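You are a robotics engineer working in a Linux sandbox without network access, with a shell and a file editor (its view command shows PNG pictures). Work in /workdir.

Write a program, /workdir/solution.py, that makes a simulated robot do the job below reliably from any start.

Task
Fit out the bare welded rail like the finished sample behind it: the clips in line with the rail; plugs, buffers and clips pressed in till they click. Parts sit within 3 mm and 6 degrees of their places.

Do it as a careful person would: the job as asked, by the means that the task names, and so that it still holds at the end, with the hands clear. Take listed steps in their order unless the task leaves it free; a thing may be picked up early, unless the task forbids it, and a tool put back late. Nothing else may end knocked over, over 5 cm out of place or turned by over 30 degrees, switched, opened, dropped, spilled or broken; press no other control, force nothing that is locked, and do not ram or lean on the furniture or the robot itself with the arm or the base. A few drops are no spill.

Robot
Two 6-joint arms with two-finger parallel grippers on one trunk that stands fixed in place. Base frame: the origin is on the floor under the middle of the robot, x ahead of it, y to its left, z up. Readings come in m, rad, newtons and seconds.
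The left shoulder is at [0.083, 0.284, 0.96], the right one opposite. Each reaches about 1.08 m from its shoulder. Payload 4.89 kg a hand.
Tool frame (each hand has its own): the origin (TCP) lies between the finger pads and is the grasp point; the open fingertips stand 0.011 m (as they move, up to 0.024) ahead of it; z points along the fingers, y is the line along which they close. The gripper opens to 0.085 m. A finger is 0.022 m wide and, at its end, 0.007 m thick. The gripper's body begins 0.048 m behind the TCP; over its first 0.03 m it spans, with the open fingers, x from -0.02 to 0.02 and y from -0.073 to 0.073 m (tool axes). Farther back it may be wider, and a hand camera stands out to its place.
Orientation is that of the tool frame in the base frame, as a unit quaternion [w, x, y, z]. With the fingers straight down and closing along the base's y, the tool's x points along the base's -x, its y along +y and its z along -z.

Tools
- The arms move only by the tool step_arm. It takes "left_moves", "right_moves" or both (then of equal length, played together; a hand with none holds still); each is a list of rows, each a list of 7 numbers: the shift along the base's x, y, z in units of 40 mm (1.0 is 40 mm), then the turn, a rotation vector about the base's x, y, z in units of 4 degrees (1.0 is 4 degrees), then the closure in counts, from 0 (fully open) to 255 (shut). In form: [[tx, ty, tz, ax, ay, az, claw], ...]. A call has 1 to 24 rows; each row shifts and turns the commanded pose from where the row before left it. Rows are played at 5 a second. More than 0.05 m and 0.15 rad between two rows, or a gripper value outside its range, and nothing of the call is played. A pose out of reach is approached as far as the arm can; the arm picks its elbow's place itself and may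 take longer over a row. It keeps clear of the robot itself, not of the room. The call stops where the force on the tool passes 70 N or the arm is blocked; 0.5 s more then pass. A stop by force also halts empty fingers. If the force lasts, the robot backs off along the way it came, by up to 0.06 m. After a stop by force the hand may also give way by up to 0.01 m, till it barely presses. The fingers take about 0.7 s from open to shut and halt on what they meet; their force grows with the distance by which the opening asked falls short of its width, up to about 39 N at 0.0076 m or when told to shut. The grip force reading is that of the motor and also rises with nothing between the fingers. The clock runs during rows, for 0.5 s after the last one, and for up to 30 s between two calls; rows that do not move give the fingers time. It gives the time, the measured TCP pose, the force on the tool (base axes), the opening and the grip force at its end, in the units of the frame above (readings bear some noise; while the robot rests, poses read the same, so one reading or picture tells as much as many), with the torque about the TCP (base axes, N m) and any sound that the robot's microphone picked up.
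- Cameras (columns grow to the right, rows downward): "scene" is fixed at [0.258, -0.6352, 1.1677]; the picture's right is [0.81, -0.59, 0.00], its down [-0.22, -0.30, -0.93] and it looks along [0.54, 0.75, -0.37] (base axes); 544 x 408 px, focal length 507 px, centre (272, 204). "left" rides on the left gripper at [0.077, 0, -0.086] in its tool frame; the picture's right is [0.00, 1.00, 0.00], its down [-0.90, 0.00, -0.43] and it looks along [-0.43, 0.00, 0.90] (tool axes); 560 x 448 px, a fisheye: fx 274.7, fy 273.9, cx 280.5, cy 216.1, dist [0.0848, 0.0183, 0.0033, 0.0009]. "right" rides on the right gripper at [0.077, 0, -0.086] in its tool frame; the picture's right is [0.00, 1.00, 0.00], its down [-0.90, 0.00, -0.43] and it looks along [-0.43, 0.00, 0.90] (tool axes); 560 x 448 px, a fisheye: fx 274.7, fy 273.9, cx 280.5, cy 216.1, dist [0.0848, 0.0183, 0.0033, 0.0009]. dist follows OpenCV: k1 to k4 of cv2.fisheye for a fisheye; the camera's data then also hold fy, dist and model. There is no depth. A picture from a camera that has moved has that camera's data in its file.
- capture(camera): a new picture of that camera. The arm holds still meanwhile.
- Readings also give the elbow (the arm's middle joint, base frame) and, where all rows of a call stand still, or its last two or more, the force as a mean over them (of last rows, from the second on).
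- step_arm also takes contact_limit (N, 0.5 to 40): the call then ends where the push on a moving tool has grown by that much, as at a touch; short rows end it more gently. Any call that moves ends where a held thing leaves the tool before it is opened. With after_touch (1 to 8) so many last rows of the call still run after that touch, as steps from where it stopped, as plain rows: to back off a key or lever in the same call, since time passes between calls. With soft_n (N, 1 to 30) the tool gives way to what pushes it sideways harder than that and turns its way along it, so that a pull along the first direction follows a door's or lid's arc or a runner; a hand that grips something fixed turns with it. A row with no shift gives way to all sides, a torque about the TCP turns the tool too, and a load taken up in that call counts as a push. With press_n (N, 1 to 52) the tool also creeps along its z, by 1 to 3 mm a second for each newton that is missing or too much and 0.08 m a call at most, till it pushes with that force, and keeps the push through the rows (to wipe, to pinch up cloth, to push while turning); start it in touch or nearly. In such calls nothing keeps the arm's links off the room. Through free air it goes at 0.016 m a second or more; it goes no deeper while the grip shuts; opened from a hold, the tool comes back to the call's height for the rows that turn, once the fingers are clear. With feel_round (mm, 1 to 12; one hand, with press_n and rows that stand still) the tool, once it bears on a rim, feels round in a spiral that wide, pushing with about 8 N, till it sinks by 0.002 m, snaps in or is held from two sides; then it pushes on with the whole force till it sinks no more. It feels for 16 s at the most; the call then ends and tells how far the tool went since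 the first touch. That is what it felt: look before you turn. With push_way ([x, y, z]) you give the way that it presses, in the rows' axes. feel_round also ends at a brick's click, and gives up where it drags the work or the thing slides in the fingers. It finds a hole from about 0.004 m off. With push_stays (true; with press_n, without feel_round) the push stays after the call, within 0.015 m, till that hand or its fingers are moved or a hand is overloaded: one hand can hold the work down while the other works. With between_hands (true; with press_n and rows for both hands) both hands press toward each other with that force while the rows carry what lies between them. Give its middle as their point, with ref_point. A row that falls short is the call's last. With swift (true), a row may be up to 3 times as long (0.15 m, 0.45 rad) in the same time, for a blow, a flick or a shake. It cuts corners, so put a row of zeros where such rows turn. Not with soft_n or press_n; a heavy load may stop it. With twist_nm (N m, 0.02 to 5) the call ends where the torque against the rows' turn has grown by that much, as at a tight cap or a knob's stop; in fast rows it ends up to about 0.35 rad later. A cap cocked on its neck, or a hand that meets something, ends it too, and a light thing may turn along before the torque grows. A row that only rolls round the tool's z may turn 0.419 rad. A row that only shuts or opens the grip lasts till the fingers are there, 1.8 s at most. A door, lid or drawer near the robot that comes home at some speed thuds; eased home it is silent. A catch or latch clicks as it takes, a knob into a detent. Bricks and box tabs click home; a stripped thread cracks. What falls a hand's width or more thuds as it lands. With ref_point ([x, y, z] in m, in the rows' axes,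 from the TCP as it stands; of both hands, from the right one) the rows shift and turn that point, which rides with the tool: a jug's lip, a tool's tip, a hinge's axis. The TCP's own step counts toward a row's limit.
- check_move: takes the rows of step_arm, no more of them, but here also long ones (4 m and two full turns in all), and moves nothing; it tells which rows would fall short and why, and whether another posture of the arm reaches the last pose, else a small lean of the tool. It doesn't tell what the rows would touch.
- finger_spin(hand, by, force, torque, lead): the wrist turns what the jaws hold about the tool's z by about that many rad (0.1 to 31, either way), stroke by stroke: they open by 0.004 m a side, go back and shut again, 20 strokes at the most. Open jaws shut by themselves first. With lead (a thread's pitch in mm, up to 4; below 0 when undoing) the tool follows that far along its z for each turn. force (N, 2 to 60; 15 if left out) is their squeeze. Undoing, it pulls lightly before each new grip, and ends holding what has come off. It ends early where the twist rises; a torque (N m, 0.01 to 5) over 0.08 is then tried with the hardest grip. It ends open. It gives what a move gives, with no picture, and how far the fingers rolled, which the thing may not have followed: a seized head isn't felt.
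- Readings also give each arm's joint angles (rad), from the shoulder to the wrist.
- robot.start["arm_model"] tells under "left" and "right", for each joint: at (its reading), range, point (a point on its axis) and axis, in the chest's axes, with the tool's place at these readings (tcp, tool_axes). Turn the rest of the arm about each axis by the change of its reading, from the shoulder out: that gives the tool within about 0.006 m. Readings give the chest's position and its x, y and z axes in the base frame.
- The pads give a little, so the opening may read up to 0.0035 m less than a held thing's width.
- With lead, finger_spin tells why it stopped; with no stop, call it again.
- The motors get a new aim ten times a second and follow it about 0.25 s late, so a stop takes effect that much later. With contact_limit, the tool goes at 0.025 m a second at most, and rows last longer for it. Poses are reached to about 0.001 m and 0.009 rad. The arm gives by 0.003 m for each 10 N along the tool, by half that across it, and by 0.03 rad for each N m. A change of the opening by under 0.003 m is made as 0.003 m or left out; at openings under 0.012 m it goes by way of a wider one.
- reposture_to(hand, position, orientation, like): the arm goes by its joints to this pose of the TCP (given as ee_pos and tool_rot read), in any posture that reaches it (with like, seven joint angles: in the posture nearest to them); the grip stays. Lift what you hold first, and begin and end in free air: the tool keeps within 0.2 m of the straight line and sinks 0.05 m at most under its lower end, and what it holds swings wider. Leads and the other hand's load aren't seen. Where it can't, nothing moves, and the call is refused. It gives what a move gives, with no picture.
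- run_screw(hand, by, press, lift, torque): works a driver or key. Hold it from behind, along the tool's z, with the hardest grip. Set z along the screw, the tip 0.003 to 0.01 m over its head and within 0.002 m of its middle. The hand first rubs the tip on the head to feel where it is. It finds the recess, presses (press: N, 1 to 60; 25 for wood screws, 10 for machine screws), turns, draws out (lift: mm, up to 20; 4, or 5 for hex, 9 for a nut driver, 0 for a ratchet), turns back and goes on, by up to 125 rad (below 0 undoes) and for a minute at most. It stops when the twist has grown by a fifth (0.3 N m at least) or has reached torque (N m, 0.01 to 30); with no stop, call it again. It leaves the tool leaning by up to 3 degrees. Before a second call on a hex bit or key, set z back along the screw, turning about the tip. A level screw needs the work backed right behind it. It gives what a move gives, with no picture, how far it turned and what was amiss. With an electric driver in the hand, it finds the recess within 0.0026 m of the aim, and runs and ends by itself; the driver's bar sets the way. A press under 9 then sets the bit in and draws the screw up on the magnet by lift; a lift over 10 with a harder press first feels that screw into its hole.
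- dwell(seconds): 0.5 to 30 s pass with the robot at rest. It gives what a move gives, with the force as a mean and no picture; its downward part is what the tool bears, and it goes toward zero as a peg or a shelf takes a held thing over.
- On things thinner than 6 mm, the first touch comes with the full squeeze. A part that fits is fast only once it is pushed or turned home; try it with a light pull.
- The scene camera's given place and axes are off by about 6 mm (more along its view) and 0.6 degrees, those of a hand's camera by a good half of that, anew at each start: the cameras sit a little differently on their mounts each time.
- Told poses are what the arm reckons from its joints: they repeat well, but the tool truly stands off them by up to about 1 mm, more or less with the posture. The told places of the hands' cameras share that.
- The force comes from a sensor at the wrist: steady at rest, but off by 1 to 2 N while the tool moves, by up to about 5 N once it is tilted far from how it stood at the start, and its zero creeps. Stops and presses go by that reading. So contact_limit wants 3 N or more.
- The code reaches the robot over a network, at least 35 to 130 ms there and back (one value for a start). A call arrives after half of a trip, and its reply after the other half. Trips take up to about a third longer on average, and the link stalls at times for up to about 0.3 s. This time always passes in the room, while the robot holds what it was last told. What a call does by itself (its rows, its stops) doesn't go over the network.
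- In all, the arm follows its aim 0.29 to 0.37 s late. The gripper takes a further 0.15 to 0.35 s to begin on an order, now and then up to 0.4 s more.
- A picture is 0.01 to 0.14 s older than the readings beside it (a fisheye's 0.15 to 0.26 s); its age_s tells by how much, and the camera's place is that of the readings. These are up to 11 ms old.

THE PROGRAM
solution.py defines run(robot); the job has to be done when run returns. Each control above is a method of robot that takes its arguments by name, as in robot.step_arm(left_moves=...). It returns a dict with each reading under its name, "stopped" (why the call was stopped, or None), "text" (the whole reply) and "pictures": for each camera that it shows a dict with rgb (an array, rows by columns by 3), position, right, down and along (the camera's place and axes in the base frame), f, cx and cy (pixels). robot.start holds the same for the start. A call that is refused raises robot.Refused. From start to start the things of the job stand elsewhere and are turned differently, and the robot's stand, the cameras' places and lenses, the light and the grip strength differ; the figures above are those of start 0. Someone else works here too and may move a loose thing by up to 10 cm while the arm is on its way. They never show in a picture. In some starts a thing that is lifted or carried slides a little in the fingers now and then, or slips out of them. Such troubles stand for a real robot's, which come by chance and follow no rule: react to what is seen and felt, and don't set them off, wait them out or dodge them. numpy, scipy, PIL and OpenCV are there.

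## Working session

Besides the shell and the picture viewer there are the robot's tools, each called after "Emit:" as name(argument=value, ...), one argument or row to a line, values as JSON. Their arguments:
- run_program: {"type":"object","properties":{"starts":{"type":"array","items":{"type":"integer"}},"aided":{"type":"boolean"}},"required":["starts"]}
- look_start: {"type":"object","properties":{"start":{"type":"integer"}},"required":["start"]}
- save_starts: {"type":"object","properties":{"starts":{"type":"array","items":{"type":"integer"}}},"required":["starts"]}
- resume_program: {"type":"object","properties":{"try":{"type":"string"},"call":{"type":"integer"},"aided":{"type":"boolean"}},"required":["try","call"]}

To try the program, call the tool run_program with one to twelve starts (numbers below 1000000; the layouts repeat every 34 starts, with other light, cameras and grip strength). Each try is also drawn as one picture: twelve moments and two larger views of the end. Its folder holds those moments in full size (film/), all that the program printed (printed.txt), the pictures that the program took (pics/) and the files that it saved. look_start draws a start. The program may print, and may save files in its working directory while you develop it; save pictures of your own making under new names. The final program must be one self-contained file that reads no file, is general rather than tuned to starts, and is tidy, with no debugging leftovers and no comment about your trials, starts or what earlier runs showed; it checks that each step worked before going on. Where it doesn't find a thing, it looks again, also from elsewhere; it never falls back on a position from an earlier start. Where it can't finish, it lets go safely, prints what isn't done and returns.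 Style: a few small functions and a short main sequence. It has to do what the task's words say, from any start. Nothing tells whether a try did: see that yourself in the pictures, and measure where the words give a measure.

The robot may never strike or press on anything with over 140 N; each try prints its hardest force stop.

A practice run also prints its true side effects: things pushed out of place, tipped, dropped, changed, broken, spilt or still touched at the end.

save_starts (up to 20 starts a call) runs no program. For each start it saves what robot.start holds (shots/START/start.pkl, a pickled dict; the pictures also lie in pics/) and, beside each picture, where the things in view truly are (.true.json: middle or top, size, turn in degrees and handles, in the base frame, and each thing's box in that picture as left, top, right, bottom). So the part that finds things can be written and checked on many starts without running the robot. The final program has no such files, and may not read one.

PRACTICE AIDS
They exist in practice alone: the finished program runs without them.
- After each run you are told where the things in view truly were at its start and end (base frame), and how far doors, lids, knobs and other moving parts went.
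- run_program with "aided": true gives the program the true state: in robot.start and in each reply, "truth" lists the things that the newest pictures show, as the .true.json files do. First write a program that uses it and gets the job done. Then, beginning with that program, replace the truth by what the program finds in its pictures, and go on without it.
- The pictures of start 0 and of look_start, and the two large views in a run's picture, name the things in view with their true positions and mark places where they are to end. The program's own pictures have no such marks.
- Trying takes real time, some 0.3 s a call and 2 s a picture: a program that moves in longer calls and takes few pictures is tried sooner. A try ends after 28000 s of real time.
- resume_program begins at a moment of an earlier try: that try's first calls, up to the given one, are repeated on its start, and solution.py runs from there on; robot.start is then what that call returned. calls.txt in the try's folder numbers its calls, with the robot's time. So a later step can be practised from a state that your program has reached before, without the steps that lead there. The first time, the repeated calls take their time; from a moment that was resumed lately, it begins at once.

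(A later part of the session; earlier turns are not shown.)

```bash
cd /workdir; cat src/b_vision.py
```

```text
# ---------------------------------------------------------------- pictures

CAMERA_PLACE = np.array([0.077, 0, -0.086])


def colour_masks(rgb, table):
    """Soft masks of the colours, taken relative to the wood in the pixels that show the table."""
    red, green, blue = cv2.split(np.log(cv2.GaussianBlur(rgb, (0, 0), 0.7) + 8))
    tones = np.dstack([red - green, blue - green, green])
    wood = (abs(tones[..., 0] - 0.22) < 0.17) & (abs(tones[..., 1] + 0.38) < 0.22) & (green > 4)
    wood = next((w for w in (wood & table, wood) if w.mean() > 0.01), green > 0)
    a, b, light = cv2.split(tones - np.median(tones[wood], 0))
    masks = dict(red=ramp(a, 0.25, 0.55), blue=ramp(b, 0.42, 0.62) * ramp(-a, 0.1, 0.25))
    masks['green'] = ramp(-a, 0.35, 0.6) * (1 - masks['blue'])
    masks['gold'] = ramp(-b, 0.12, 0.36) * (1 - masks['red']) * (1 - masks['green'])
    plain = np.clip(1 - sum(masks.values()), 0, 1)
    grey = cv2.morphologyEx(plain * ramp(b - a, 0.1, 0.3), cv2.MORPH_OPEN, np.ones((3, 3)))
    masks['dark'] = np.maximum(plain * ramp(-light, 0.95, 1.35), grey * ramp(-light, 0.2, 0.45))
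    masks['white'] = grey
    masks['wood'] = np.clip(plain - np.maximum(grey, masks['dark']), 0, 1)
    return masks


def matte(rgb, mask):
    """The mask with its edge put halfway between the colours on either side of it."""
    inner, outer = (cv2.erode(side.astype(np.float32), np.ones((3, 3))) for side in (mask > 0.5, mask < 0.3))
    near = [cv2.GaussianBlur(side, (0, 0), 1.5) for side in (inner, outer)]
    front, back = (cv2.GaussianBlur(rgb * side[..., None], (0, 0), 1.5) / (share[..., None] + 1e-6)
                   for side, share in zip((inner, outer), near))
    contrast = ((front - back) ** 2).sum(2)
    edge = (np.minimum(*near) > 0.02) & (contrast > 400)
    return np.where(edge, np.clip(((rgb - back) * (front - back)).sum(2) / (contrast + 1), 0, 1), mask)


class View:
    """A hand camera's picture, placed by the tool's pose and the camera's correction on its mount."""

    def __init__(self, picture, tool, opening, mount):
        self.rgb = picture['rgb'].astype(np.float32)
        axes = Rotation.from_matrix(np.column_stack([picture[k] for k in ('right', 'down', 'along')]))
        self.tool, self.told = tool, frame(apply(tool, CAMERA_PLACE), axes.as_matrix())
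        self.pose = self.told @ mount
        self.place = self.pose[:3, 3]
        self.focal = np.array([picture['f'], picture['fy']])
        self.centre = np.array([picture['cx'], picture['cy']]) - 0.5
        self.angles = np.linspace(0, np.pi, 2000)
        self.radii = self.angles * np.polyval([*picture['dist'][::-1], 1], self.angles ** 2)
        self.clear = 1 - self.outline([apply(tool, solid) for solid in fingers(opening)], 2)
        self.clear[int(0.8 * len(self.clear)):] = 0
        floor = self.on_level(np.dstack(np.indices(self.clear.shape)[::-1]), TABLE)
        table = (abs(floor[..., 0] - 0.95) < 0.25) & (abs(floor[..., 1]) < 0.55) & (self.clear > 0)
        self.masks, self.mattes = colour_masks(self.rgb, table), {}

    def project(self, points):
        x, y, z = np.moveaxis((points - self.place) @ self.pose[:3, :3], -1, 0)
        side = np.hypot(x, y) + 1e-12
        scale = np.interp(np.arctan2(side, z), self.angles, self.radii) / side
        return np.stack([x * scale, y * scale], -1) * self.focal + self.centre

    def ray(self, pixels):
        flat = (pixels - self.centre) / self.focal
        radius = np.linalg.norm(flat, axis=-1, keepdims=True) + 1e-12
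        angle = np.interp(radius, self.radii, self.angles)
        return np.concatenate([flat * np.sin(angle) / radius, np.cos(angle)], -1) @ self.pose[:3, :3].T

    def on_level(self, pixels, height):
        ray = self.ray(pixels)
        return self.place + ray * (height - self.place[2]) / np.minimum(ray[..., 2:], -1e-3)

    def sample(self, image, points):
        """The image's values where a grid of points shows; zero outside the picture."""
        return cv2.remap(image, self.project(points).astype(np.float32), None, cv2.INTER_LINEAR)

    def mask(self, colour):
        if colour not in self.mattes:
            self.mattes[colour] = matte(self.rgb, self.masks[colour])
        return self.mattes[colour]

    def outline(self, solids, margin):
        """Where convex solids show in the picture, widened by some pixels."""
        image = np.zeros(self.rgb.shape[:2], np.float32)
        for solid in solids:
            pieces = np.linspace(solid.mean(0), solid, 2)[1:]
            if np.ptp(solid, axis=0).max() > 0.15:
                cuts = np.linspace(solid[:4], solid[4:], 9)
                pieces = np.concatenate([cuts[:-1], cuts[1:]], 1)
            for piece in pieces:
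                if (unit(piece - self.place) @ self.pose[:3, 2]).min() > -0.2:
                    cv2.fillConvexPoly(image, cv2.convexHull(self.project(piece).round().astype(np.int32)), 1)
        return cv2.dilate(image, np.ones((2 * margin + 1,) * 2))


class Patch:
    """A small undistorted cut-out of a view, in which outlines are compared with a mask."""

    def __init__(self, view, mask, weight, centre, radius, size=56):
        along = unit(centre - view.place)
        right = unit(np.cross(view.pose[:3, 1], along))
        self.axes, self.place = np.column_stack([right, np.cross(along, right), along]), view.place
        self.step = 2 * radius / np.linalg.norm(centre - view.place) / size
        self.cells = np.indices((size, size))[::-1].reshape(2, -1).T - (size - 1) / 2
        self.points = (self.place + self.ray(self.cells)).reshape(size, size, 3)
        pixels = self.step * view.focal[0]
        self.mask = view.sample(cv2.GaussianBlur(mask, (0, 0), 0.3 * pixels + 0.1), self.points)
        self.weight = view.sample(weight, self.points)
        self.soft = 1.2 + 2 / pixels

    def ray(self, cells):
        return np.append(cells * self.step, np.ones_like(cells[..., :1]), -1) @ self.axes.T

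    def project(self, points):
        seen = (points - self.place) @ self.axes
        return seen[..., :2] / np.maximum(seen[..., 2:], 0.01) / self.step

    def cover(self, solids):
        """Soft silhouette of convex solids."""
        outside = np.inf
        for solid in solids:
            flat = self.project(solid)
            corners = flat[cv2.convexHull(flat.astype(np.float32), returnPoints=False)[:, 0]]
            normals = unit((np.roll(corners, -1, 0) - corners)[:, ::-1] * [1, -1])
            reach = normals @ self.cells.T - (normals * corners).sum(1)[:, None]
            outside = np.minimum(outside, reach.max(0))
        return np.clip(0.5 - outside / self.soft, 0, 1).reshape(self.mask.shape)

    def misfit(self, solids):
        return ((self.cover(solids) - self.mask) * self.weight).ravel()


def solve(residual, count):
    """Least squares from zero over unknowns that are scaled to their likely error."""
    return least_squares(lambda x: residual(x - 9), np.full(count, 9.0), method='lm', x_scale=1.0,
                         diff_step=1e-3, xtol=2e-4, ftol=1e-4, max_nfev=25 * count).x - 9


def calibrate(view, opening):
    """The camera's correction on its mount, from where the open pads show in its picture."""
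    inner, tip = opening / 2 / MM + 0.7, fingertip(opening) / MM - 0.3
    pads = [box((-12.2, 9.8), (side * inner, side * (inner + 9)), (tip - 30, tip)) for side in (-1, 1)]
    rims = [box((-14, 14), (side * (inner - 3), side * (inner + 2)), (tip - 22, tip + 3)) for side in (-1, 1)]

    def mount(x):
        return frame(x[:3] * 3.5 * MM) @ turn(x[3:] * 0.35 * DEG)

    def seen(solids, x):
        pose = view.pose @ np.linalg.inv(view.told @ mount(x)) @ view.tool
        return [[apply(pose, solid)] for solid in solids]

    def residual(x):
        return np.concatenate([p.misfit(pad) for p, pad in zip(patches, seen(pads, found + x))] + [0.7 * (found + x)])

    found = np.zeros(6)
    for _ in range(3):
        patches = []
        for rim in seen(rims, found):
            patches.append(Patch(view, view.mask('dark'), view.clear, rim[0].mean(0), 0.025, 72))
            patches[-1].weight = patches[-1].cover(rim)
        found = found + solve(residual, 6)
    return mount(found)
```

```bash
cd /workdir; cat src/c_find.py
```

```text
# ---------------------------------------------------------------- finding things

def identify(view, like, spot, others):
    """The thing of this sort whose outline fits the picture best near a spot, or None."""
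    mask, wood = view.mask(like.colour), view.masks['wood']
    foreign = np.clip(1 - mask - wood, 0, 1)
    trust = 1 - foreign if like is STAND else 1 - 0.5 * cv2.dilate(foreign.round(), np.ones((3, 3)))
    free = view.clear * (1 - lookalikes(view, like, others))
    radius = (CLIP_BLOCK if like in BLOCKS else like).radius
    patch = Patch(view, mask, trust * free, spot, 1.35 * radius + 0.008, 56 if like in PARTS else 80)
    _, kind, pose, ground = min((fit for stance in stances(view, like, spot, others)
                                 for fit in fit_stance(patch, *stance)), key=lambda fit: fit[0])
    inside = patch.cover(shown(kind, pose, ground))
    ring = cv2.dilate(inside, np.ones((9, 9))) - cv2.dilate(inside, np.ones((3, 3)))
    backing = np.max([wood, 1 - view.clear, view.outline([s for thing in others for s in thing.solids()], 3)], 0)
    free, wood, backing = (view.sample(image, patch.points) for image in (free, wood * (1 - mask), backing))
    visible, own, bare, spilt, backed = (
        (zone * what).sum() / (zone.sum() + 1e-6) for zone, what in
        ((inside, free), (inside, free * patch.mask), (inside, free * wood), (ring, free * patch.mask), (ring, backing)))
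    if visible > 0.65 and own > (0.2 if kind is STAND else 0.5) and bare < 0.23 and spilt < 0.2:
        if kind not in PARTS or backed > 0.72:
            return Thing(kind, pose, np.linalg.norm(pose[:3, 3] - view.place) / visible ** 2)


def shown(kind, pose, ground):
    return [np.maximum(apply(pose, solid), [-9, -9, ground]) for solid in kind.solids]


def stances(view, like, spot, others):
    """How a thing may stand at a spot (on the table, on a fixture, in its hole), and the doubt of each."""
    rests = [(rest, 1 + 0.3 * i) for i, rest in enumerate(like.rests)]
    for kind, (rest, doubt) in product(BLOCKS if like in BLOCKS else [like], rests):
        yield kind, resting(kind, rest, TABLE), TABLE, doubt
    for fixture in others:
        if like in PARTS and fixture.kind in (RAIL, *BLOCKS):
            top = fixture.pose[2, 3]
            local = apply(np.linalg.inv(fixture.pose), view.on_level(view.project(spot), top + 0.01))
            if (abs(local) < fixture.kind.high + 0.003)[:2].all():
                yield like, frame(top * UP), top, 0.7 if like is CLIP else 1.3
                yield from ((like, resting(like, rest, top), top, 1.3 * doubt) for rest, doubt in rests)


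def fit_stance(patch, kind, stance, ground, doubt):
    """The two best distinct ways to shift and spin a stance onto the patch, with their misfits."""
    gain = (2 * patch.mask - 1) * patch.weight ** 2
    reach = len(gain) // 5

    def under(cell, pose):
        middle, ray = apply(pose, kind.middle), patch.ray(cell)
        return frame(patch.place + ray * (middle[2] - patch.place[2]) / ray[2] - middle) @ pose

    def rough(pose):
        cover = patch.cover(shown(kind, under(np.zeros(2), pose), ground)).astype(np.float32)
        _, score, _, cell = cv2.minMaxLoc(cv2.matchTemplate(np.pad(gain, reach), cover, cv2.TM_CCORR))
        return score, under(np.array(cell, float) - reach, pose)

    def misfit(pose):
        return patch.misfit(shown(kind, pose, ground))

    def moved(pose, x):
        return frame([x[0] * MM, x[1] * MM, 0]) @ spun(pose, x[2] * MM / kind.radius * UP)

    span = 360 if abs(stance[2, 2]) < 0.9 else 360 // kind.symmetry if kind.symmetry else 1
    guesses = [pose for _, pose in sorted((rough(spun(stance, yaw * DEG * UP)) for yaw in range(0, span, 15)),
                                          key=lambda guess: -guess[0])]
    others = [pose for pose in guesses if np.linalg.norm(gap(guesses[0], pose)[1]) > 50 * DEG]
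    for guess in guesses[:1] + others[:1]:
        pose = moved(guess, solve(lambda x: np.append(misfit(moved(guess, x)), 0.02 * x), 3))
        yield doubt * (misfit(pose) ** 2).sum(), kind, pose, ground


def lookalikes(view, kind, others):
    """Where known things show that could be taken for one of this kind."""
    alike = [t for t in others if t.kind is STAND or t.kind.colour == kind.colour
             or kind.colour in ('white', 'dark') and t.kind not in BLOCKS]
    return view.outline([solid for thing in alike for solid in thing.solids()], 2)


def blobs(view, kind, known):
    """Spots in the work area where the picture shows this kind's colour and no known thing."""
    mask = view.masks[kind.colour] * view.clear * (1 - lookalikes(view, kind, known))
    if kind.colour == 'white':
        mask = mask * (1 - view.masks['dark'])
    elif kind not in PARTS:
        mask = cv2.morphologyEx(mask, cv2.MORPH_CLOSE, np.ones((15, 121 if kind is STAND else 15)))
    _, _, stats, centres = cv2.connectedComponentsWithStats((mask > 0.5).astype(np.uint8))
    spots = view.on_level(centres, TABLE + min(0.015, kind.radius))
    sides = np.sort(kind.high - kind.low)
    back = min([WORK_AREA[1, 0]] + [thing.pose[0, 3] + 0.06 for thing in known if thing.kind is STAND])
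    for spot, pixels in zip(spots[1:], stats[1:, cv2.CC_STAT_AREA]):
        area = pixels * (np.linalg.norm(spot - view.place) / view.focal[0]) ** 2
        if (WORK_AREA[0] < spot[:2]).all() and (spot[:2] < [back, WORK_AREA[1, 1]]).all() and pixels > 15:
            if 0.08 * sides[0] * sides[2] < area < 6 * sides[1] * sides[2]:
                yield spot


def bare_share(view, thing):
    """How much of a thing's outline shows bare table instead. The rail's walls mirror it, so its top counts."""
    solids = [apply(thing.pose, solid) for solid in ([DECK] if thing.kind is RAIL else thing.kind.solids)]
    inside = cv2.erode(view.outline(solids, 0), np.ones((5, 5))) * view.clear
    return (inside * (view.masks['wood'] > 0.9)).sum() / (inside.sum() + 10)


def find_holes(view, rail):
    """Rays to the middles of those of the rail's holes that show near their expected places."""
    grey = view.rgb.mean(2)
    shade = ramp(grey / (cv2.morphologyEx(grey, cv2.MORPH_CLOSE, np.ones((41, 41))) + 1), 0.8, 0.6)
    shade = matte(view.rgb, shade)
    cell = 0.25 * MM
    grid = np.dstack([*np.mgrid[-80:81, -80:81][::-1] * cell, np.zeros((161, 161))])
    rays = {}
    for i in range(len(HOLES)):
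        points = apply(rail, grid + HOLES[i] * X)
        dark = (view.sample(shade, points) > 0.5).astype(np.uint8)
        free = cv2.erode(view.sample(view.clear, points), np.ones((9, 9)), borderValue=0)
        if view.sample(view.masks['gold'], points)[40:-40, 40:-40].mean() > 0.2:
            continue
        for contour in cv2.findContours(dark, cv2.RETR_EXTERNAL, cv2.CHAIN_APPROX_NONE)[0]:
            hull = cv2.convexHull(contour)
            m, radius = cv2.moments(hull), cv2.minEnclosingCircle(hull)[1]
            widths = np.array([2 * np.sqrt(m['m00'] / np.pi), 2 * radius]) * cell
            if abs(widths - BORES[i]).max() < 2 * MM and free[hull[:, 0, 1], hull[:, 0, 0]].min() > 0.9:
                middle = (np.array([m['m10'] / m['m00'], m['m01'] / m['m00'], 80]) - 80) * cell
                rays[i] = unit(apply(rail, middle + HOLES[i] * X) - view.place)
    return rays


def align_rail(view, rail, rays):
    """The rail's pose that puts its holes on these rays."""
    holes, seen = HOLES[list(rays), None] * X, np.array(list(rays.values()))
    level = resting(RAIL, rail, TABLE)

    def moved(x):
        return frame(x[:3] * [5, 5, 0.5] * MM) @ spun(level, x[3] * 0.5 * DEG * UP)

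    def residual(x):
        return np.append((unit(apply(moved(x), holes) - view.place) - seen) * view.focal[0] / 0.3, x)

    return moved(least_squares(residual, np.zeros(4), loss='soft_l1', f_scale=2).x)


def read_sample(view, stand):
    """Which part the sample has in each hole, or None if this view doesn't tell."""
    along = np.arange(-132, 132)
    line = apply(stand.pose, np.array([[[x, 0, z] for x in along] for z in range(38, 56)]) * MM)
    if view.sample(view.clear, line).min() < 0.5:
        return None
    red, gold = (view.sample(view.masks[colour], line).reshape(-1, 6, 44).mean((0, 2)) > 0.06
                 for colour in ('red', 'gold'))
    for way in (1, -1):
        if (gold[::way] == (BORES > 10 * MM)).all() and (red & ~gold).any():
            return [BUSH if g else BUFFER if r else CLIP for r, g in zip(red[::way], gold[::way])]


class Bench:
    """What is known to be on the table, and the seats on the rail."""

    def __init__(self):
        self.things, self.seats, self.views = [], [], []

    def all(self, kind):
        return [thing for thing in self.things if thing.kind is kind]

    def one(self, kind):
        return next(iter(self.all(kind)), None)

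    def seat_pose(self, seat):
        return self.one(RAIL).pose @ frame(seat.place)

    def known(self, but=None):
        fitted = [Thing(seat.kind, self.seat_pose(seat)) for seat in self.seats if seat.filled and seat is not but]
        return [thing for thing in self.things if thing is not but] + fitted

    def add(self, thing):
        """Take note of a thing, if there is one: as loose, or as standing in its seat."""
        seat = thing and next((seat for seat in self.seats if self.sits_in(thing, seat)), None)
        if seat:
            seat.filled = True
        elif thing:
            self.things.append(thing)

    def sits_in(self, thing, seat):
        shift = thing.pose[:3, 3] - self.seat_pose(seat)[:3, 3]
        return thing.kind is seat.kind and thing.pose[2, 2] > 0.9 and np.linalg.norm(shift) < 6 * MM

    def forget(self, thing):
        self.things = [other for other in self.things if other is not thing]

    def on_table(self, points):
        """Whether the first look round showed wood at all of these points."""
        return np.max([view.sample(view.masks['wood'], points[None]) for view in self.views], 0).min() > 0.5

    def observe(self, *views):
        """Check what is known against these views, then add what is new in them."""
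        for view in views:
            for thing in self.things:
                self.review(view, thing)
        for kind in (STAND, RAIL, BUSH_BLOCK, BUSH, BUFFER, PLUG, CLIP):
            for view in views[::-1] if kind in PARTS else views:
                for spot in blobs(view, kind, self.known()):
                    if kind not in (STAND, RAIL) or not self.one(kind):
                        self.add(identify(view, kind, spot, self.known()))
            if kind in (STAND, RAIL) and not self.one(kind):
                return

    def review(self, view, thing):
        """Refit a thing that has shifted or is seen from much nearer; drop it if it has gone."""
        bare = bare_share(view, thing) / (1 if thing.kind in PARTS else 0.5)
        nearer = np.linalg.norm(thing.middle() - view.place) < 0.7 * thing.seen_from
        whole = view.sample(view.clear, apply(thing.pose, thing.kind.points)[None]).mean() > 0.85
        if (bare > 0.3 or nearer and whole) and not self.refit(view, thing) and bare > 0.6:
            thing.seen_from = np.inf
            if thing.kind is not RAIL or not self.seats:
                self.forget(thing)

    def refit(self, view, thing):
        """Fit a thing anew in this view; False if the view doesn't show it."""
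        found = identify(view, thing.kind, thing.middle(), self.known(but=thing))
        if found:
            flip = thing.kind is RAIL and self.seats and found.pose[:3, 0] @ thing.pose[:3, 0] < 0
            thing.kind, thing.seen_from = found.kind, found.seen_from
            thing.pose = found.pose @ turn(np.pi * UP) if flip else found.pose
        return bool(found)

    def sight_rail(self, view):
        """Place the rail exactly by its holes; gives those that were seen open."""
        rail = self.one(RAIL)
        rays, reverse = (find_holes(view, pose) for pose in (rail.pose, rail.pose @ turn(np.pi * UP)))
        if len(reverse) > len(rays) + 1 and not self.seats:
            rail.pose, rays = rail.pose @ turn(np.pi * UP), reverse
        if rays:
            rail.pose = align_rail(view, rail.pose, rays)
        for seat in self.seats:
            if seat.hole in rays:
                seat.filled = seat.done = False
        return set(rays)

    def check_bushes(self, view):
        """No click tells that a bush is home, and nothing holds it there, so see that each one is."""
        for seat in self.seats:
            if seat.kind is BUSH and seat.filled:
                found = identify(view, BUSH, self.seat_pose(seat)[:3, 3], self.known(but=seat))
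                if not (found and self.sits_in(found, seat)):
                    seat.filled = seat.done = False
```

```bash
cd /workdir; cat src/d_arm.py src/e_plan.py
```

```text
# ---------------------------------------------------------------- the arms

UPPER_ARM, FOREARM, WRIST_SIDE, WRIST_OUT, TOOL_LENGTH = 0.425, 0.392, 0.134, 0.1, 0.2421
OPEN = 0.085


class Trouble(Exception):
    """A step didn't work; the job goes on from a new look."""


class Stuck(Exception):
    """The job cannot go on."""


def claw_for(opening):
    return float(np.clip((OPEN - opening) * 3000, 0, 255))


def tool_pose(place, azimuth, lean):
    """Fingers down, leaning toward the azimuth; the camera is on the side opposite to it."""
    z = heading(azimuth) * np.sin(lean) - UP * np.cos(lean)
    y = heading(azimuth + np.pi / 2)
    return frame(place, np.column_stack([np.cross(y, z), y, z]))


@lru_cache
def hand_points(opening):
    """Points on the outside of fingers, gripper body and camera, in the tool frame."""
    body = lathe(*[(43, z) for z in range(-72, -300, -22)], sides=12)
    return np.vstack([*fingers(opening), body, box((60, 81, 102), (-20, 0, 20), (-78, -99, -120)),
                      box((-61,), (-20, 0, 20), (-80, -102, -125))])


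class Terrain:
    """Height map of the known things, with three widths of margin round them."""
    CELL, CORNER = 2 * MM, np.array([0.3, -0.8])

    def __init__(self, things):
        heights = np.full((800, 600), TABLE, np.float32)
        for solid in sorted((s for thing in things for s in thing.solids()), key=lambda s: s[:, 2].max()):
            outline = cv2.convexHull(((solid[:, :2] - self.CORNER) / self.CELL).round().astype(np.int32))
            cv2.fillConvexPoly(heights, outline, solid[:, 2].max())
        disc = cv2.getStructuringElement(cv2.MORPH_ELLIPSE, (7, 7))
        self.tight = cv2.dilate(heights, disc[2:5, 2:5])
        self.roomy = cv2.dilate(self.tight, disc)
        self.wide = cv2.dilate(self.roomy, disc, iterations=8)

    def height(self, points, heights):
        cells = np.clip(((points[..., :2] - self.CORNER) / self.CELL).round().astype(int), 0, [599, 799])
        return heights[cells[..., 1], cells[..., 0]]

    def clearance(self, points, heights):
        return (points[..., 2] - self.height(points, heights)).min(-1)


class Arm:
    """One arm with its gripper and camera. Both arms share the dict of newest readings."""

    def __init__(self, robot, name, readings):
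        self.robot, self.name, self.readings = robot, name, readings
        self.side = 1 if name == 'left' else -1
        self.base = np.array([0.06, 0.42 * self.side, 0.96])
        self.claw, self.clicks, self.mount, self.failed_at = 0, 0, np.eye(4), []

    def pose(self):
        w, x, y, z = self.readings[self.name + '_tool_rot']
        return frame(self.readings[self.name + '_ee_pos'], Rotation.from_quat([x, y, z, w]).as_matrix())

    def opening(self):
        return self.readings[self.name + '_grip_width']

    def force(self):
        return np.array(self.readings[self.name + '_force'])

    def posture(self, poses):
        """For tool poses, elbow up: joint angles, whether they are in reach, and where the wrist's housings are."""
        x, y, z, place = np.moveaxis(poses[..., :3, :], -1, 0)
        wrist = place - TOOL_LENGTH * z - self.base
        span = np.linalg.norm(wrist[..., :2], axis=-1)
        swing = bearing(wrist) + self.side * np.arcsin(np.minimum(1, WRIST_SIDE / span))
        out, across = heading(swing), heading(swing + np.pi / 2)
        pitch = np.arctan2(dot(z, out), -z[..., 2])
        link = out * np.cos(pitch)[..., None] + UP * np.sin(pitch)[..., None]
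        inner = wrist - WRIST_OUT * link
        reach, rise = dot(inner, out), inner[..., 2]
        bend = (reach ** 2 + rise ** 2 - UPPER_ARM ** 2 - FOREARM ** 2) / (2 * UPPER_ARM * FOREARM)
        elbow = np.arccos(np.clip(bend, -1, 1))
        shoulder = np.arctan2(reach, rise) - np.arctan2(FOREARM * np.sin(elbow), UPPER_ARM + FOREARM * bend)
        roll = self.side * np.arctan2(-dot(link, y), -dot(link, x))
        joints = np.stack([swing, shoulder, elbow, pitch, np.arcsin(dot(z, across)), roll], -1)
        housings = [wrist] + [inner + share * self.side * WRIST_SIDE * across for share in (0, 0.5, 1)]
        return joints, (bend > -0.8) & (bend < 0.965) & (abs(roll) < 2.98), self.base + np.stack(housings, -2)

    def tool_at(self, joints):
        swing, shoulder, elbow, pitch, yaw, roll = joints
        out, across = heading(swing), heading(swing + np.pi / 2)
        forearm = sum(length * (out * np.sin(angle) + UP * np.cos(angle))
                      for length, angle in ((UPPER_ARM, shoulder), (FOREARM, shoulder + elbow)))
        link = out * np.cos(pitch) + UP * np.sin(pitch)
        z = (out * np.sin(pitch) - UP * np.cos(pitch)) * np.cos(yaw) + across * np.sin(yaw)
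        x = apply(turn(-self.side * roll * z), -link)
        place = self.base + forearm - self.side * WRIST_SIDE * across + WRIST_OUT * link + TOOL_LENGTH * z
        return frame(place, np.column_stack([x, np.cross(z, x), z]))

    def play(self, rows, **options):
        """Play rows of (shift, turn); False if the robot stopped them."""
        rows = [[*map(float, shift / 0.04), *map(float, rotvec / (4 * DEG)), self.claw] for shift, rotvec in rows]
        for first in range(0, len(rows), 24):
            try:
                reply = self.robot.step_arm(**{self.name + '_moves': rows[first:first + 24]}, **options)
            except self.robot.Refused as refusal:
                raise Trouble(f'the robot refused a move: {refusal}')
            self.readings.update(reply)
            self.clicks += 'snap' in str(reply.get('heard'))
            if reply['stopped']:
                return False
        return True

    def shift(self, by, rows=1, **options):
        return self.play([(np.array(by) / rows, np.zeros(3))] * rows, **options)

    def follow(self, poses, step=0.04, rest=0, **options):
        rows = []
        for here, there in zip([self.pose(), *poses], poses):
            shift, rotvec = gap(here, there)
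            count = int(np.ceil(max(np.linalg.norm(shift) / step, np.linalg.norm(rotvec) / 0.14) - 1e-3))
            rows += [(shift / max(count, 1), rotvec / max(count, 1))] * count
        return self.play(rows + [np.zeros((2, 3))] * rest, **options)

    def settle(self, goal):
        """Take out what a move fell short by."""
        for _ in range(3):
            if np.linalg.norm(gap(self.pose(), goal)[0]) > 0.3 * MM:
                self.follow([goal], rest=1)

    def travel(self, goal, terrain, load):
        """Go to a pose by the lowest arc of the joints that clears the terrain with hand and load."""
        points = np.vstack([hand_points(round(self.opening(), 3)), load])
        for level in np.arange(TABLE, 1.1, 0.015):
            ends = [self.raised(pose, level) for pose in (self.pose(), goal)]
            count = int(np.abs(ends[1] - ends[0]) @ [20, 12, 12, 4, 4, 7]) + 2
            path = [self.tool_at(joints) for joints in np.linspace(*ends, count)]
            if terrain.clearance(apply(np.array(path), points), terrain.roomy).min() > 0.015:
                break
        arrived = self.follow(self.thinned(path) + [goal], rest=2)
        if not arrived or np.linalg.norm(gap(self.pose(), goal)[0]) > 0.006:
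            raise Trouble(f'the {self.name} arm did not arrive: {self.readings["stopped"]}')

    def raised(self, pose, level):
        """Joint angles for a pose lifted to a level, drawn in toward the shoulder as far as needed."""
        pose = lifted(pose, max(0, level - pose[2, 3]))
        inward = unit(self.base - pose[:3, 3]) * [1, 1, 0]
        for back, roll in product(np.arange(0, 0.3, 0.01), (0, 0.3, -0.3)):
            joints, in_reach, _ = self.posture(frame(back * inward) @ pose @ turn(roll * UP))
            if in_reach:
                return joints
        raise Trouble(f'the {self.name} arm is out of its working posture')

    @staticmethod
    def thinned(path):
        """The poses of a fine path that are about one row apart."""
        kept = path[:1]
        for pose, following in zip(path, path[1:]):
            shift, rotvec = gap(kept[-1], following)
            if np.linalg.norm(shift) > 0.04 or np.linalg.norm(rotvec) > 0.14:
                kept.append(pose)
        return kept + path[-1:]

    def grip(self, opening):
        self.claw = claw_for(opening)
        self.shift((0, 0, 0))

    def shot(self):
        return self.robot.capture(camera=self.name)['pictures'][self.name], self.pose(), self.opening()

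    def view(self):
        return View(*self.shot(), self.mount)


# ---------------------------------------------------------------- planning

LEANS = np.array([0, 12, -12, 24, -24, 37, -37, 45, -45, 53, -53]) * DEG
SLACK = 10 * MM      # how much wider than a part the fingers stand before and after holding it


@dataclass
class Grip:
    """A way to hold a part."""
    kind: Kind
    hold: np.ndarray             # the part's pose in the tool frame
    width: float
    cost: float
    exact: bool = True           # whether the pads keep the part as it lay


@dataclass
class Move(Grip):
    """A grip with which an arm takes a part and brings it to a seat or, with no seat, to a free spot."""
    arm: Arm = None
    pick: np.ndarray = None      # the tool's pose at the beginning
    goal: np.ndarray = None      # the part's pose at the end
    short: float = 0.0           # how far above the goal the fingers have to stop
    seat: Seat = None


def cheapest(moves):
    return min((move for move in moves if move and move.cost < np.inf), key=lambda move: move.cost, default=None)


def pinch(spot, depth, width, azimuth, lean):
    """Tool pose with the pads centred on a spot and their lowest corner some depth below it."""
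    way, slope = -1 if lean < 0 else 1, np.tan(abs(lean)) + 1e-9
    middle = (min(depth / slope, 0.022 / np.cos(lean) - depth * slope) - depth * slope) / 2
    corner = spot - depth * UP - way * middle * heading(azimuth)
    return tool_pose(corner, azimuth, lean) @ frame([-way * 0.011, 0, -fingertip(width)])


def hover(pose, rise=0.07):
    """A pose above a working pose from which the camera sees the work past the fingertips."""
    return frame(rise * (UP - (pose[2, 0] > 0) * pose[:3, 2] * [1.3, 1.3, 0])) @ pose


def repeats(poses, earlier):
    """For each pose, how many of the earlier ones are much like it."""
    return sum((abs(poses - old)[:, :3] < [0.3, 0.3, 0.3, 0.03]).all((1, 2)) for old in earlier)


def strain(arm, poses, opening, terrain):
    """How awkward it is to work at each tool pose; infinite where it is out of reach or something is in the way."""
    joints, in_reach, housings = arm.posture(poses)
    _, _, elbow, pitch, _, roll = joints.T
    points = apply(poses, hand_points(round(opening, 3)))
    free = (terrain.clearance(points, terrain.tight) > 0.5 * MM) & (terrain.clearance(housings, terrain.wide) > 0.07)
    cramped = terrain.clearance(points, terrain.roomy) < 0.5 * MM
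    cost = (cramped + 2 * repeats(poses, arm.failed_at) + 1 + poses[:, 2, 2]
            + 3 * np.maximum(0, 0.9 - elbow) + np.maximum(0, -0.4 - pitch) + 0.03 * roll ** 2
            + 3 * np.maximum(0, abs(roll) - 2.7) + 0.1 * abs(poses - arm.pose()).max((1, 2)))
    return np.where(free & in_reach & arm.posture(lifted(poses, 0.08))[1], cost, np.inf)


def grips(kind, pose, ground):
    """The ways to hold a part squarely where it lies."""
    floor = pose[2, 3] if pose[2, 2] > 0.9 else ground
    axes = [axis for axis in range(3) if abs(pose[2, axis]) < 0.1 and (axis != 1 or kind is CLIP)]
    for axis, way, lean in product(axes, (1,) if abs(pose[2, 2]) > 0.9 else (1, -1), LEANS):
        width = kind.high[axis] - kind.low[axis]
        spot = apply(pose, (kind.middle[2] if axis == 2 else kind.grip) * UP)
        depth = min(spot[2] - floor - 2 * MM, 10 * MM)
        tool = pinch(spot, depth, width, bearing(way * pose[:3, axis]) - np.pi / 2, lean)
        yield Grip(kind, np.linalg.inv(tool) @ pose, width, 1.5 * (axis > 0))


def rough_grips(kind, pose, ground):
    """Ways to get hold of a hemmed-in part at any angle and off its middle, good enough to move it clear."""
    head = apply(pose, kind.grip * UP)
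    for azimuth, lean, off in product(np.arange(0, 360, 15) * DEG, LEANS[[0, 3, 5]], (0, 6 * MM, -6 * MM)):
        side = heading(azimuth + np.pi / 2)
        span = (apply(pose, kind.points) - head) @ side
        spot = head + side * (span.min() + span.max()) / 2 + off * heading(azimuth)
        tool = pinch(spot, min(spot[2] - ground - 2 * MM, 9 * MM), np.ptp(span), azimuth, lean)
        yield Grip(kind, np.linalg.inv(tool) @ pose, np.ptp(span), 6 + 100 * abs(off), exact=False)


def holding(arm, grip, poses, terrain, leeway=MM):
    """For each pose of a part: the cost of holding it there, the tool's pose, and how far short of it to stop."""
    tools = poses[:, None] @ grip.kind.spins @ np.linalg.inv(grip.hold)
    costs, shorts = np.full(tools.shape[:2], np.inf), np.zeros(tools.shape[:2])
    usable = (abs(tools[..., 2, 1]) < 0.1) & (tools[..., 2, 2] < -np.cos(54 * DEG))
    usable[usable] = arm.posture(tools[usable])[1]
    if usable.any():
        points = np.vstack([hand_points(round(grip.width + extra, 3)) for extra in (0, SLACK)])
        short = np.maximum(0, 1.5 * MM - terrain.clearance(apply(tools[usable], points), terrain.tight))
        cost = strain(arm, lifted(tools[usable], short), grip.width + SLACK, terrain) + 60 * short
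        costs[usable], shorts[usable] = np.where(short < leeway, cost, np.inf), short
    best = np.arange(len(poses)), costs.argmin(1)
    return costs[best], tools[best], shorts[best]


def picks(arms, ways, part, terrain):
    """The beginnings of moves: each arm with each of these grips that it can take the part with."""
    for grip, arm in product(ways, arms):
        (cost,), (tool,), _ = holding(arm, grip, part.pose[None], terrain)
        if cost < np.inf:
            yield Move(**dict(vars(grip), cost=grip.cost + cost), arm=arm, pick=tool)


def carried(move, goals, terrain, onward=0, seats=None):
    """The move, carried on to the best of these goals; onward is the cost of what follows from each."""
    if not len(goals):
        return None
    leeway = min(-move.kind.low[2] - 5 * MM, 25 * MM) if seats else 10 * MM
    costs, tools, shorts = holding(move.arm, move, goals, terrain, leeway)
    best = np.argmin(costs + onward)
    return replace(move, cost=move.cost + (costs + onward)[best], hold=np.linalg.inv(tools[best]) @ goals[best],
                   goal=goals[best], short=shorts[best], seat=seats and seats[best])


def free_spots(bench, terrain):
    """Places on the table before the rail with room round them, the handiest first."""
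    spots = box(range(640, 900, 40), range(-400, 401, 40), [TABLE / MM])
    rings = lathe((25, 0), (50, 0))
    spots = spots[[bench.on_table(spot + rings) for spot in spots] & (terrain.height(spots, terrain.wide) < TABLE + MM)]
    return spots[np.argsort(np.linalg.norm((spots - [0.76, 0, TABLE]) * [1, 0.5, 1], axis=1))]


def stopovers(arms, part, spots, seats, targets, terrain):
    """Ever more poses in which to set a part down on its way to these seats, with the cost of going on from each."""
    kind, goals, onward = part.kind, np.empty((0, 4, 4)), np.empty(0)
    for rest in [rest for rest in kind.rests[:2] if rest[2, 2] > -0.3] + [frame(axes=part.pose[:3, :3])]:
        rest = resting(kind, rest, TABLE)
        yaws = range(0, 90 if abs(rest[2, 2]) > 0.9 else 360, 30)
        poses = np.array([frame(spot * [1, 1, 0]) @ turn(yaw * DEG * UP) @ rest for spot in spots for yaw in yaws])
        costs = np.full(len(poses), np.inf)
        for grip, arm in product(grips(kind, rest, TABLE), arms):
            move = Move(**vars(grip), arm=arm)
            last = cheapest([carried(move, targets, terrain, seats=seats), carried(move, goals, terrain, onward)])
            if last:
                costs = np.minimum(costs, 1 + last.cost + holding(arm, grip, poses, terrain)[0])
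        ranked = np.argsort(costs.reshape(len(spots), -1), 0, 'stable') * len(yaws) + np.arange(len(yaws))
        best = [i for i in ranked.flat[:100] if costs[i] < np.inf]
        goals, onward = np.vstack([goals, poses[best]]), np.append(onward, costs[best])
        if part.pose[2, 2] < -0.9 and abs(rest[2, 2]) < 0.9:      # turned a little too little, it falls into this rest
            tipped = [resting(kind, spun(pose, 17 * DEG * unit(np.cross(UP, pose[:3, 2]))), TABLE) for pose in poses]
            goals, onward = np.vstack([goals, np.array(tipped)[best]]), np.append(onward, costs[best] + 1)
        yield goals, onward


def plan(bench, arms, part, seats):
    """The best move that gets a part to one of these seats, or a step nearer to one; None if there is none."""
    terrain = Terrain(bench.known(but=part))
    ground = terrain.height(part.middle(), terrain.tight)
    ground = ground if ground < apply(part.pose, part.kind.points)[:, 2].min() + 12 * MM else TABLE
    targets = np.array([bench.seat_pose(seat) for seat in seats])
    moves = list(picks(arms, grips(part.kind, part.pose, ground), part, terrain))
    best = cheapest(carried(move, targets, terrain, seats=seats) for move in moves)
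    spots = [] if best and best.cost < 4 else free_spots(bench, terrain)[:40]
    if not len(spots):
        return best
    for goals, onward in stopovers(arms, part, spots, seats, targets, terrain):
        best = cheapest([best, *(carried(move, goals, terrain, onward) for move in moves)])
        if best:
            return best
    rough = sorted(picks(arms, rough_grips(part.kind, part.pose, ground), part, terrain), key=lambda move: move.cost)
    return cheapest(carried(move, goals, terrain, onward) for move in rough[:12])


def easiest(arms, poses, costs):
    """The arm and the pose with the lowest of the costs, given per arm; None if all are infinite."""
    which, best = np.unravel_index(np.argmin(costs), (len(arms), len(poses)))
    return (arms[which], poses[best]) if costs[which][best] < np.inf else None


def press_pose(arms, kind, seat_pose, terrain):
    """Arm and tool pose that put the shut fingertips on the top of a seated part."""
    top = apply(seat_pose, kind.high[2] * UP)
    poses = np.array([pinch(top, 0, 0, bearing(spin[:3, 1]), lean) for spin in seat_pose @ kind.spins for lean in LEANS])
    best = easiest(arms, poses, [strain(arm, poses, 0, terrain) + 0.2 * abs(poses - arm.pose()).max((1, 2)) for arm in arms])
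    if not best:
        raise Trouble(f'no room to press the {kind.name}')
    return best


def viewpoint(arms, target, terrain, slant, used):
    """Arm and tool pose that show a target from about this slant; rather not one that was used before."""
    for distance in (0.27, 0.37, 0.5, 0.7):
        ways = np.array(list(product(range(-180, 180, 30), range(-36, 61, 12)))) * DEG
        poses = np.array([frame(-distance * tool_pose(target, azimuth, tilt)[:3, 2])
                          @ tool_pose(target, azimuth, tilt - 12 * DEG) @ frame(-CAMERA_PLACE) for azimuth, tilt in ways])
        roomy = terrain.clearance(apply(poses, hand_points(OPEN)), terrain.wide) > 0.02
        costs = np.where(roomy, 2 * abs(abs(ways[:, 1]) - slant) + 2 * repeats(poses, used), np.inf)
        best = easiest(arms, poses, [costs + strain(arm, poses, OPEN, terrain) for arm in arms])
        if best:
            return best
    raise Trouble('no way to look there')
```

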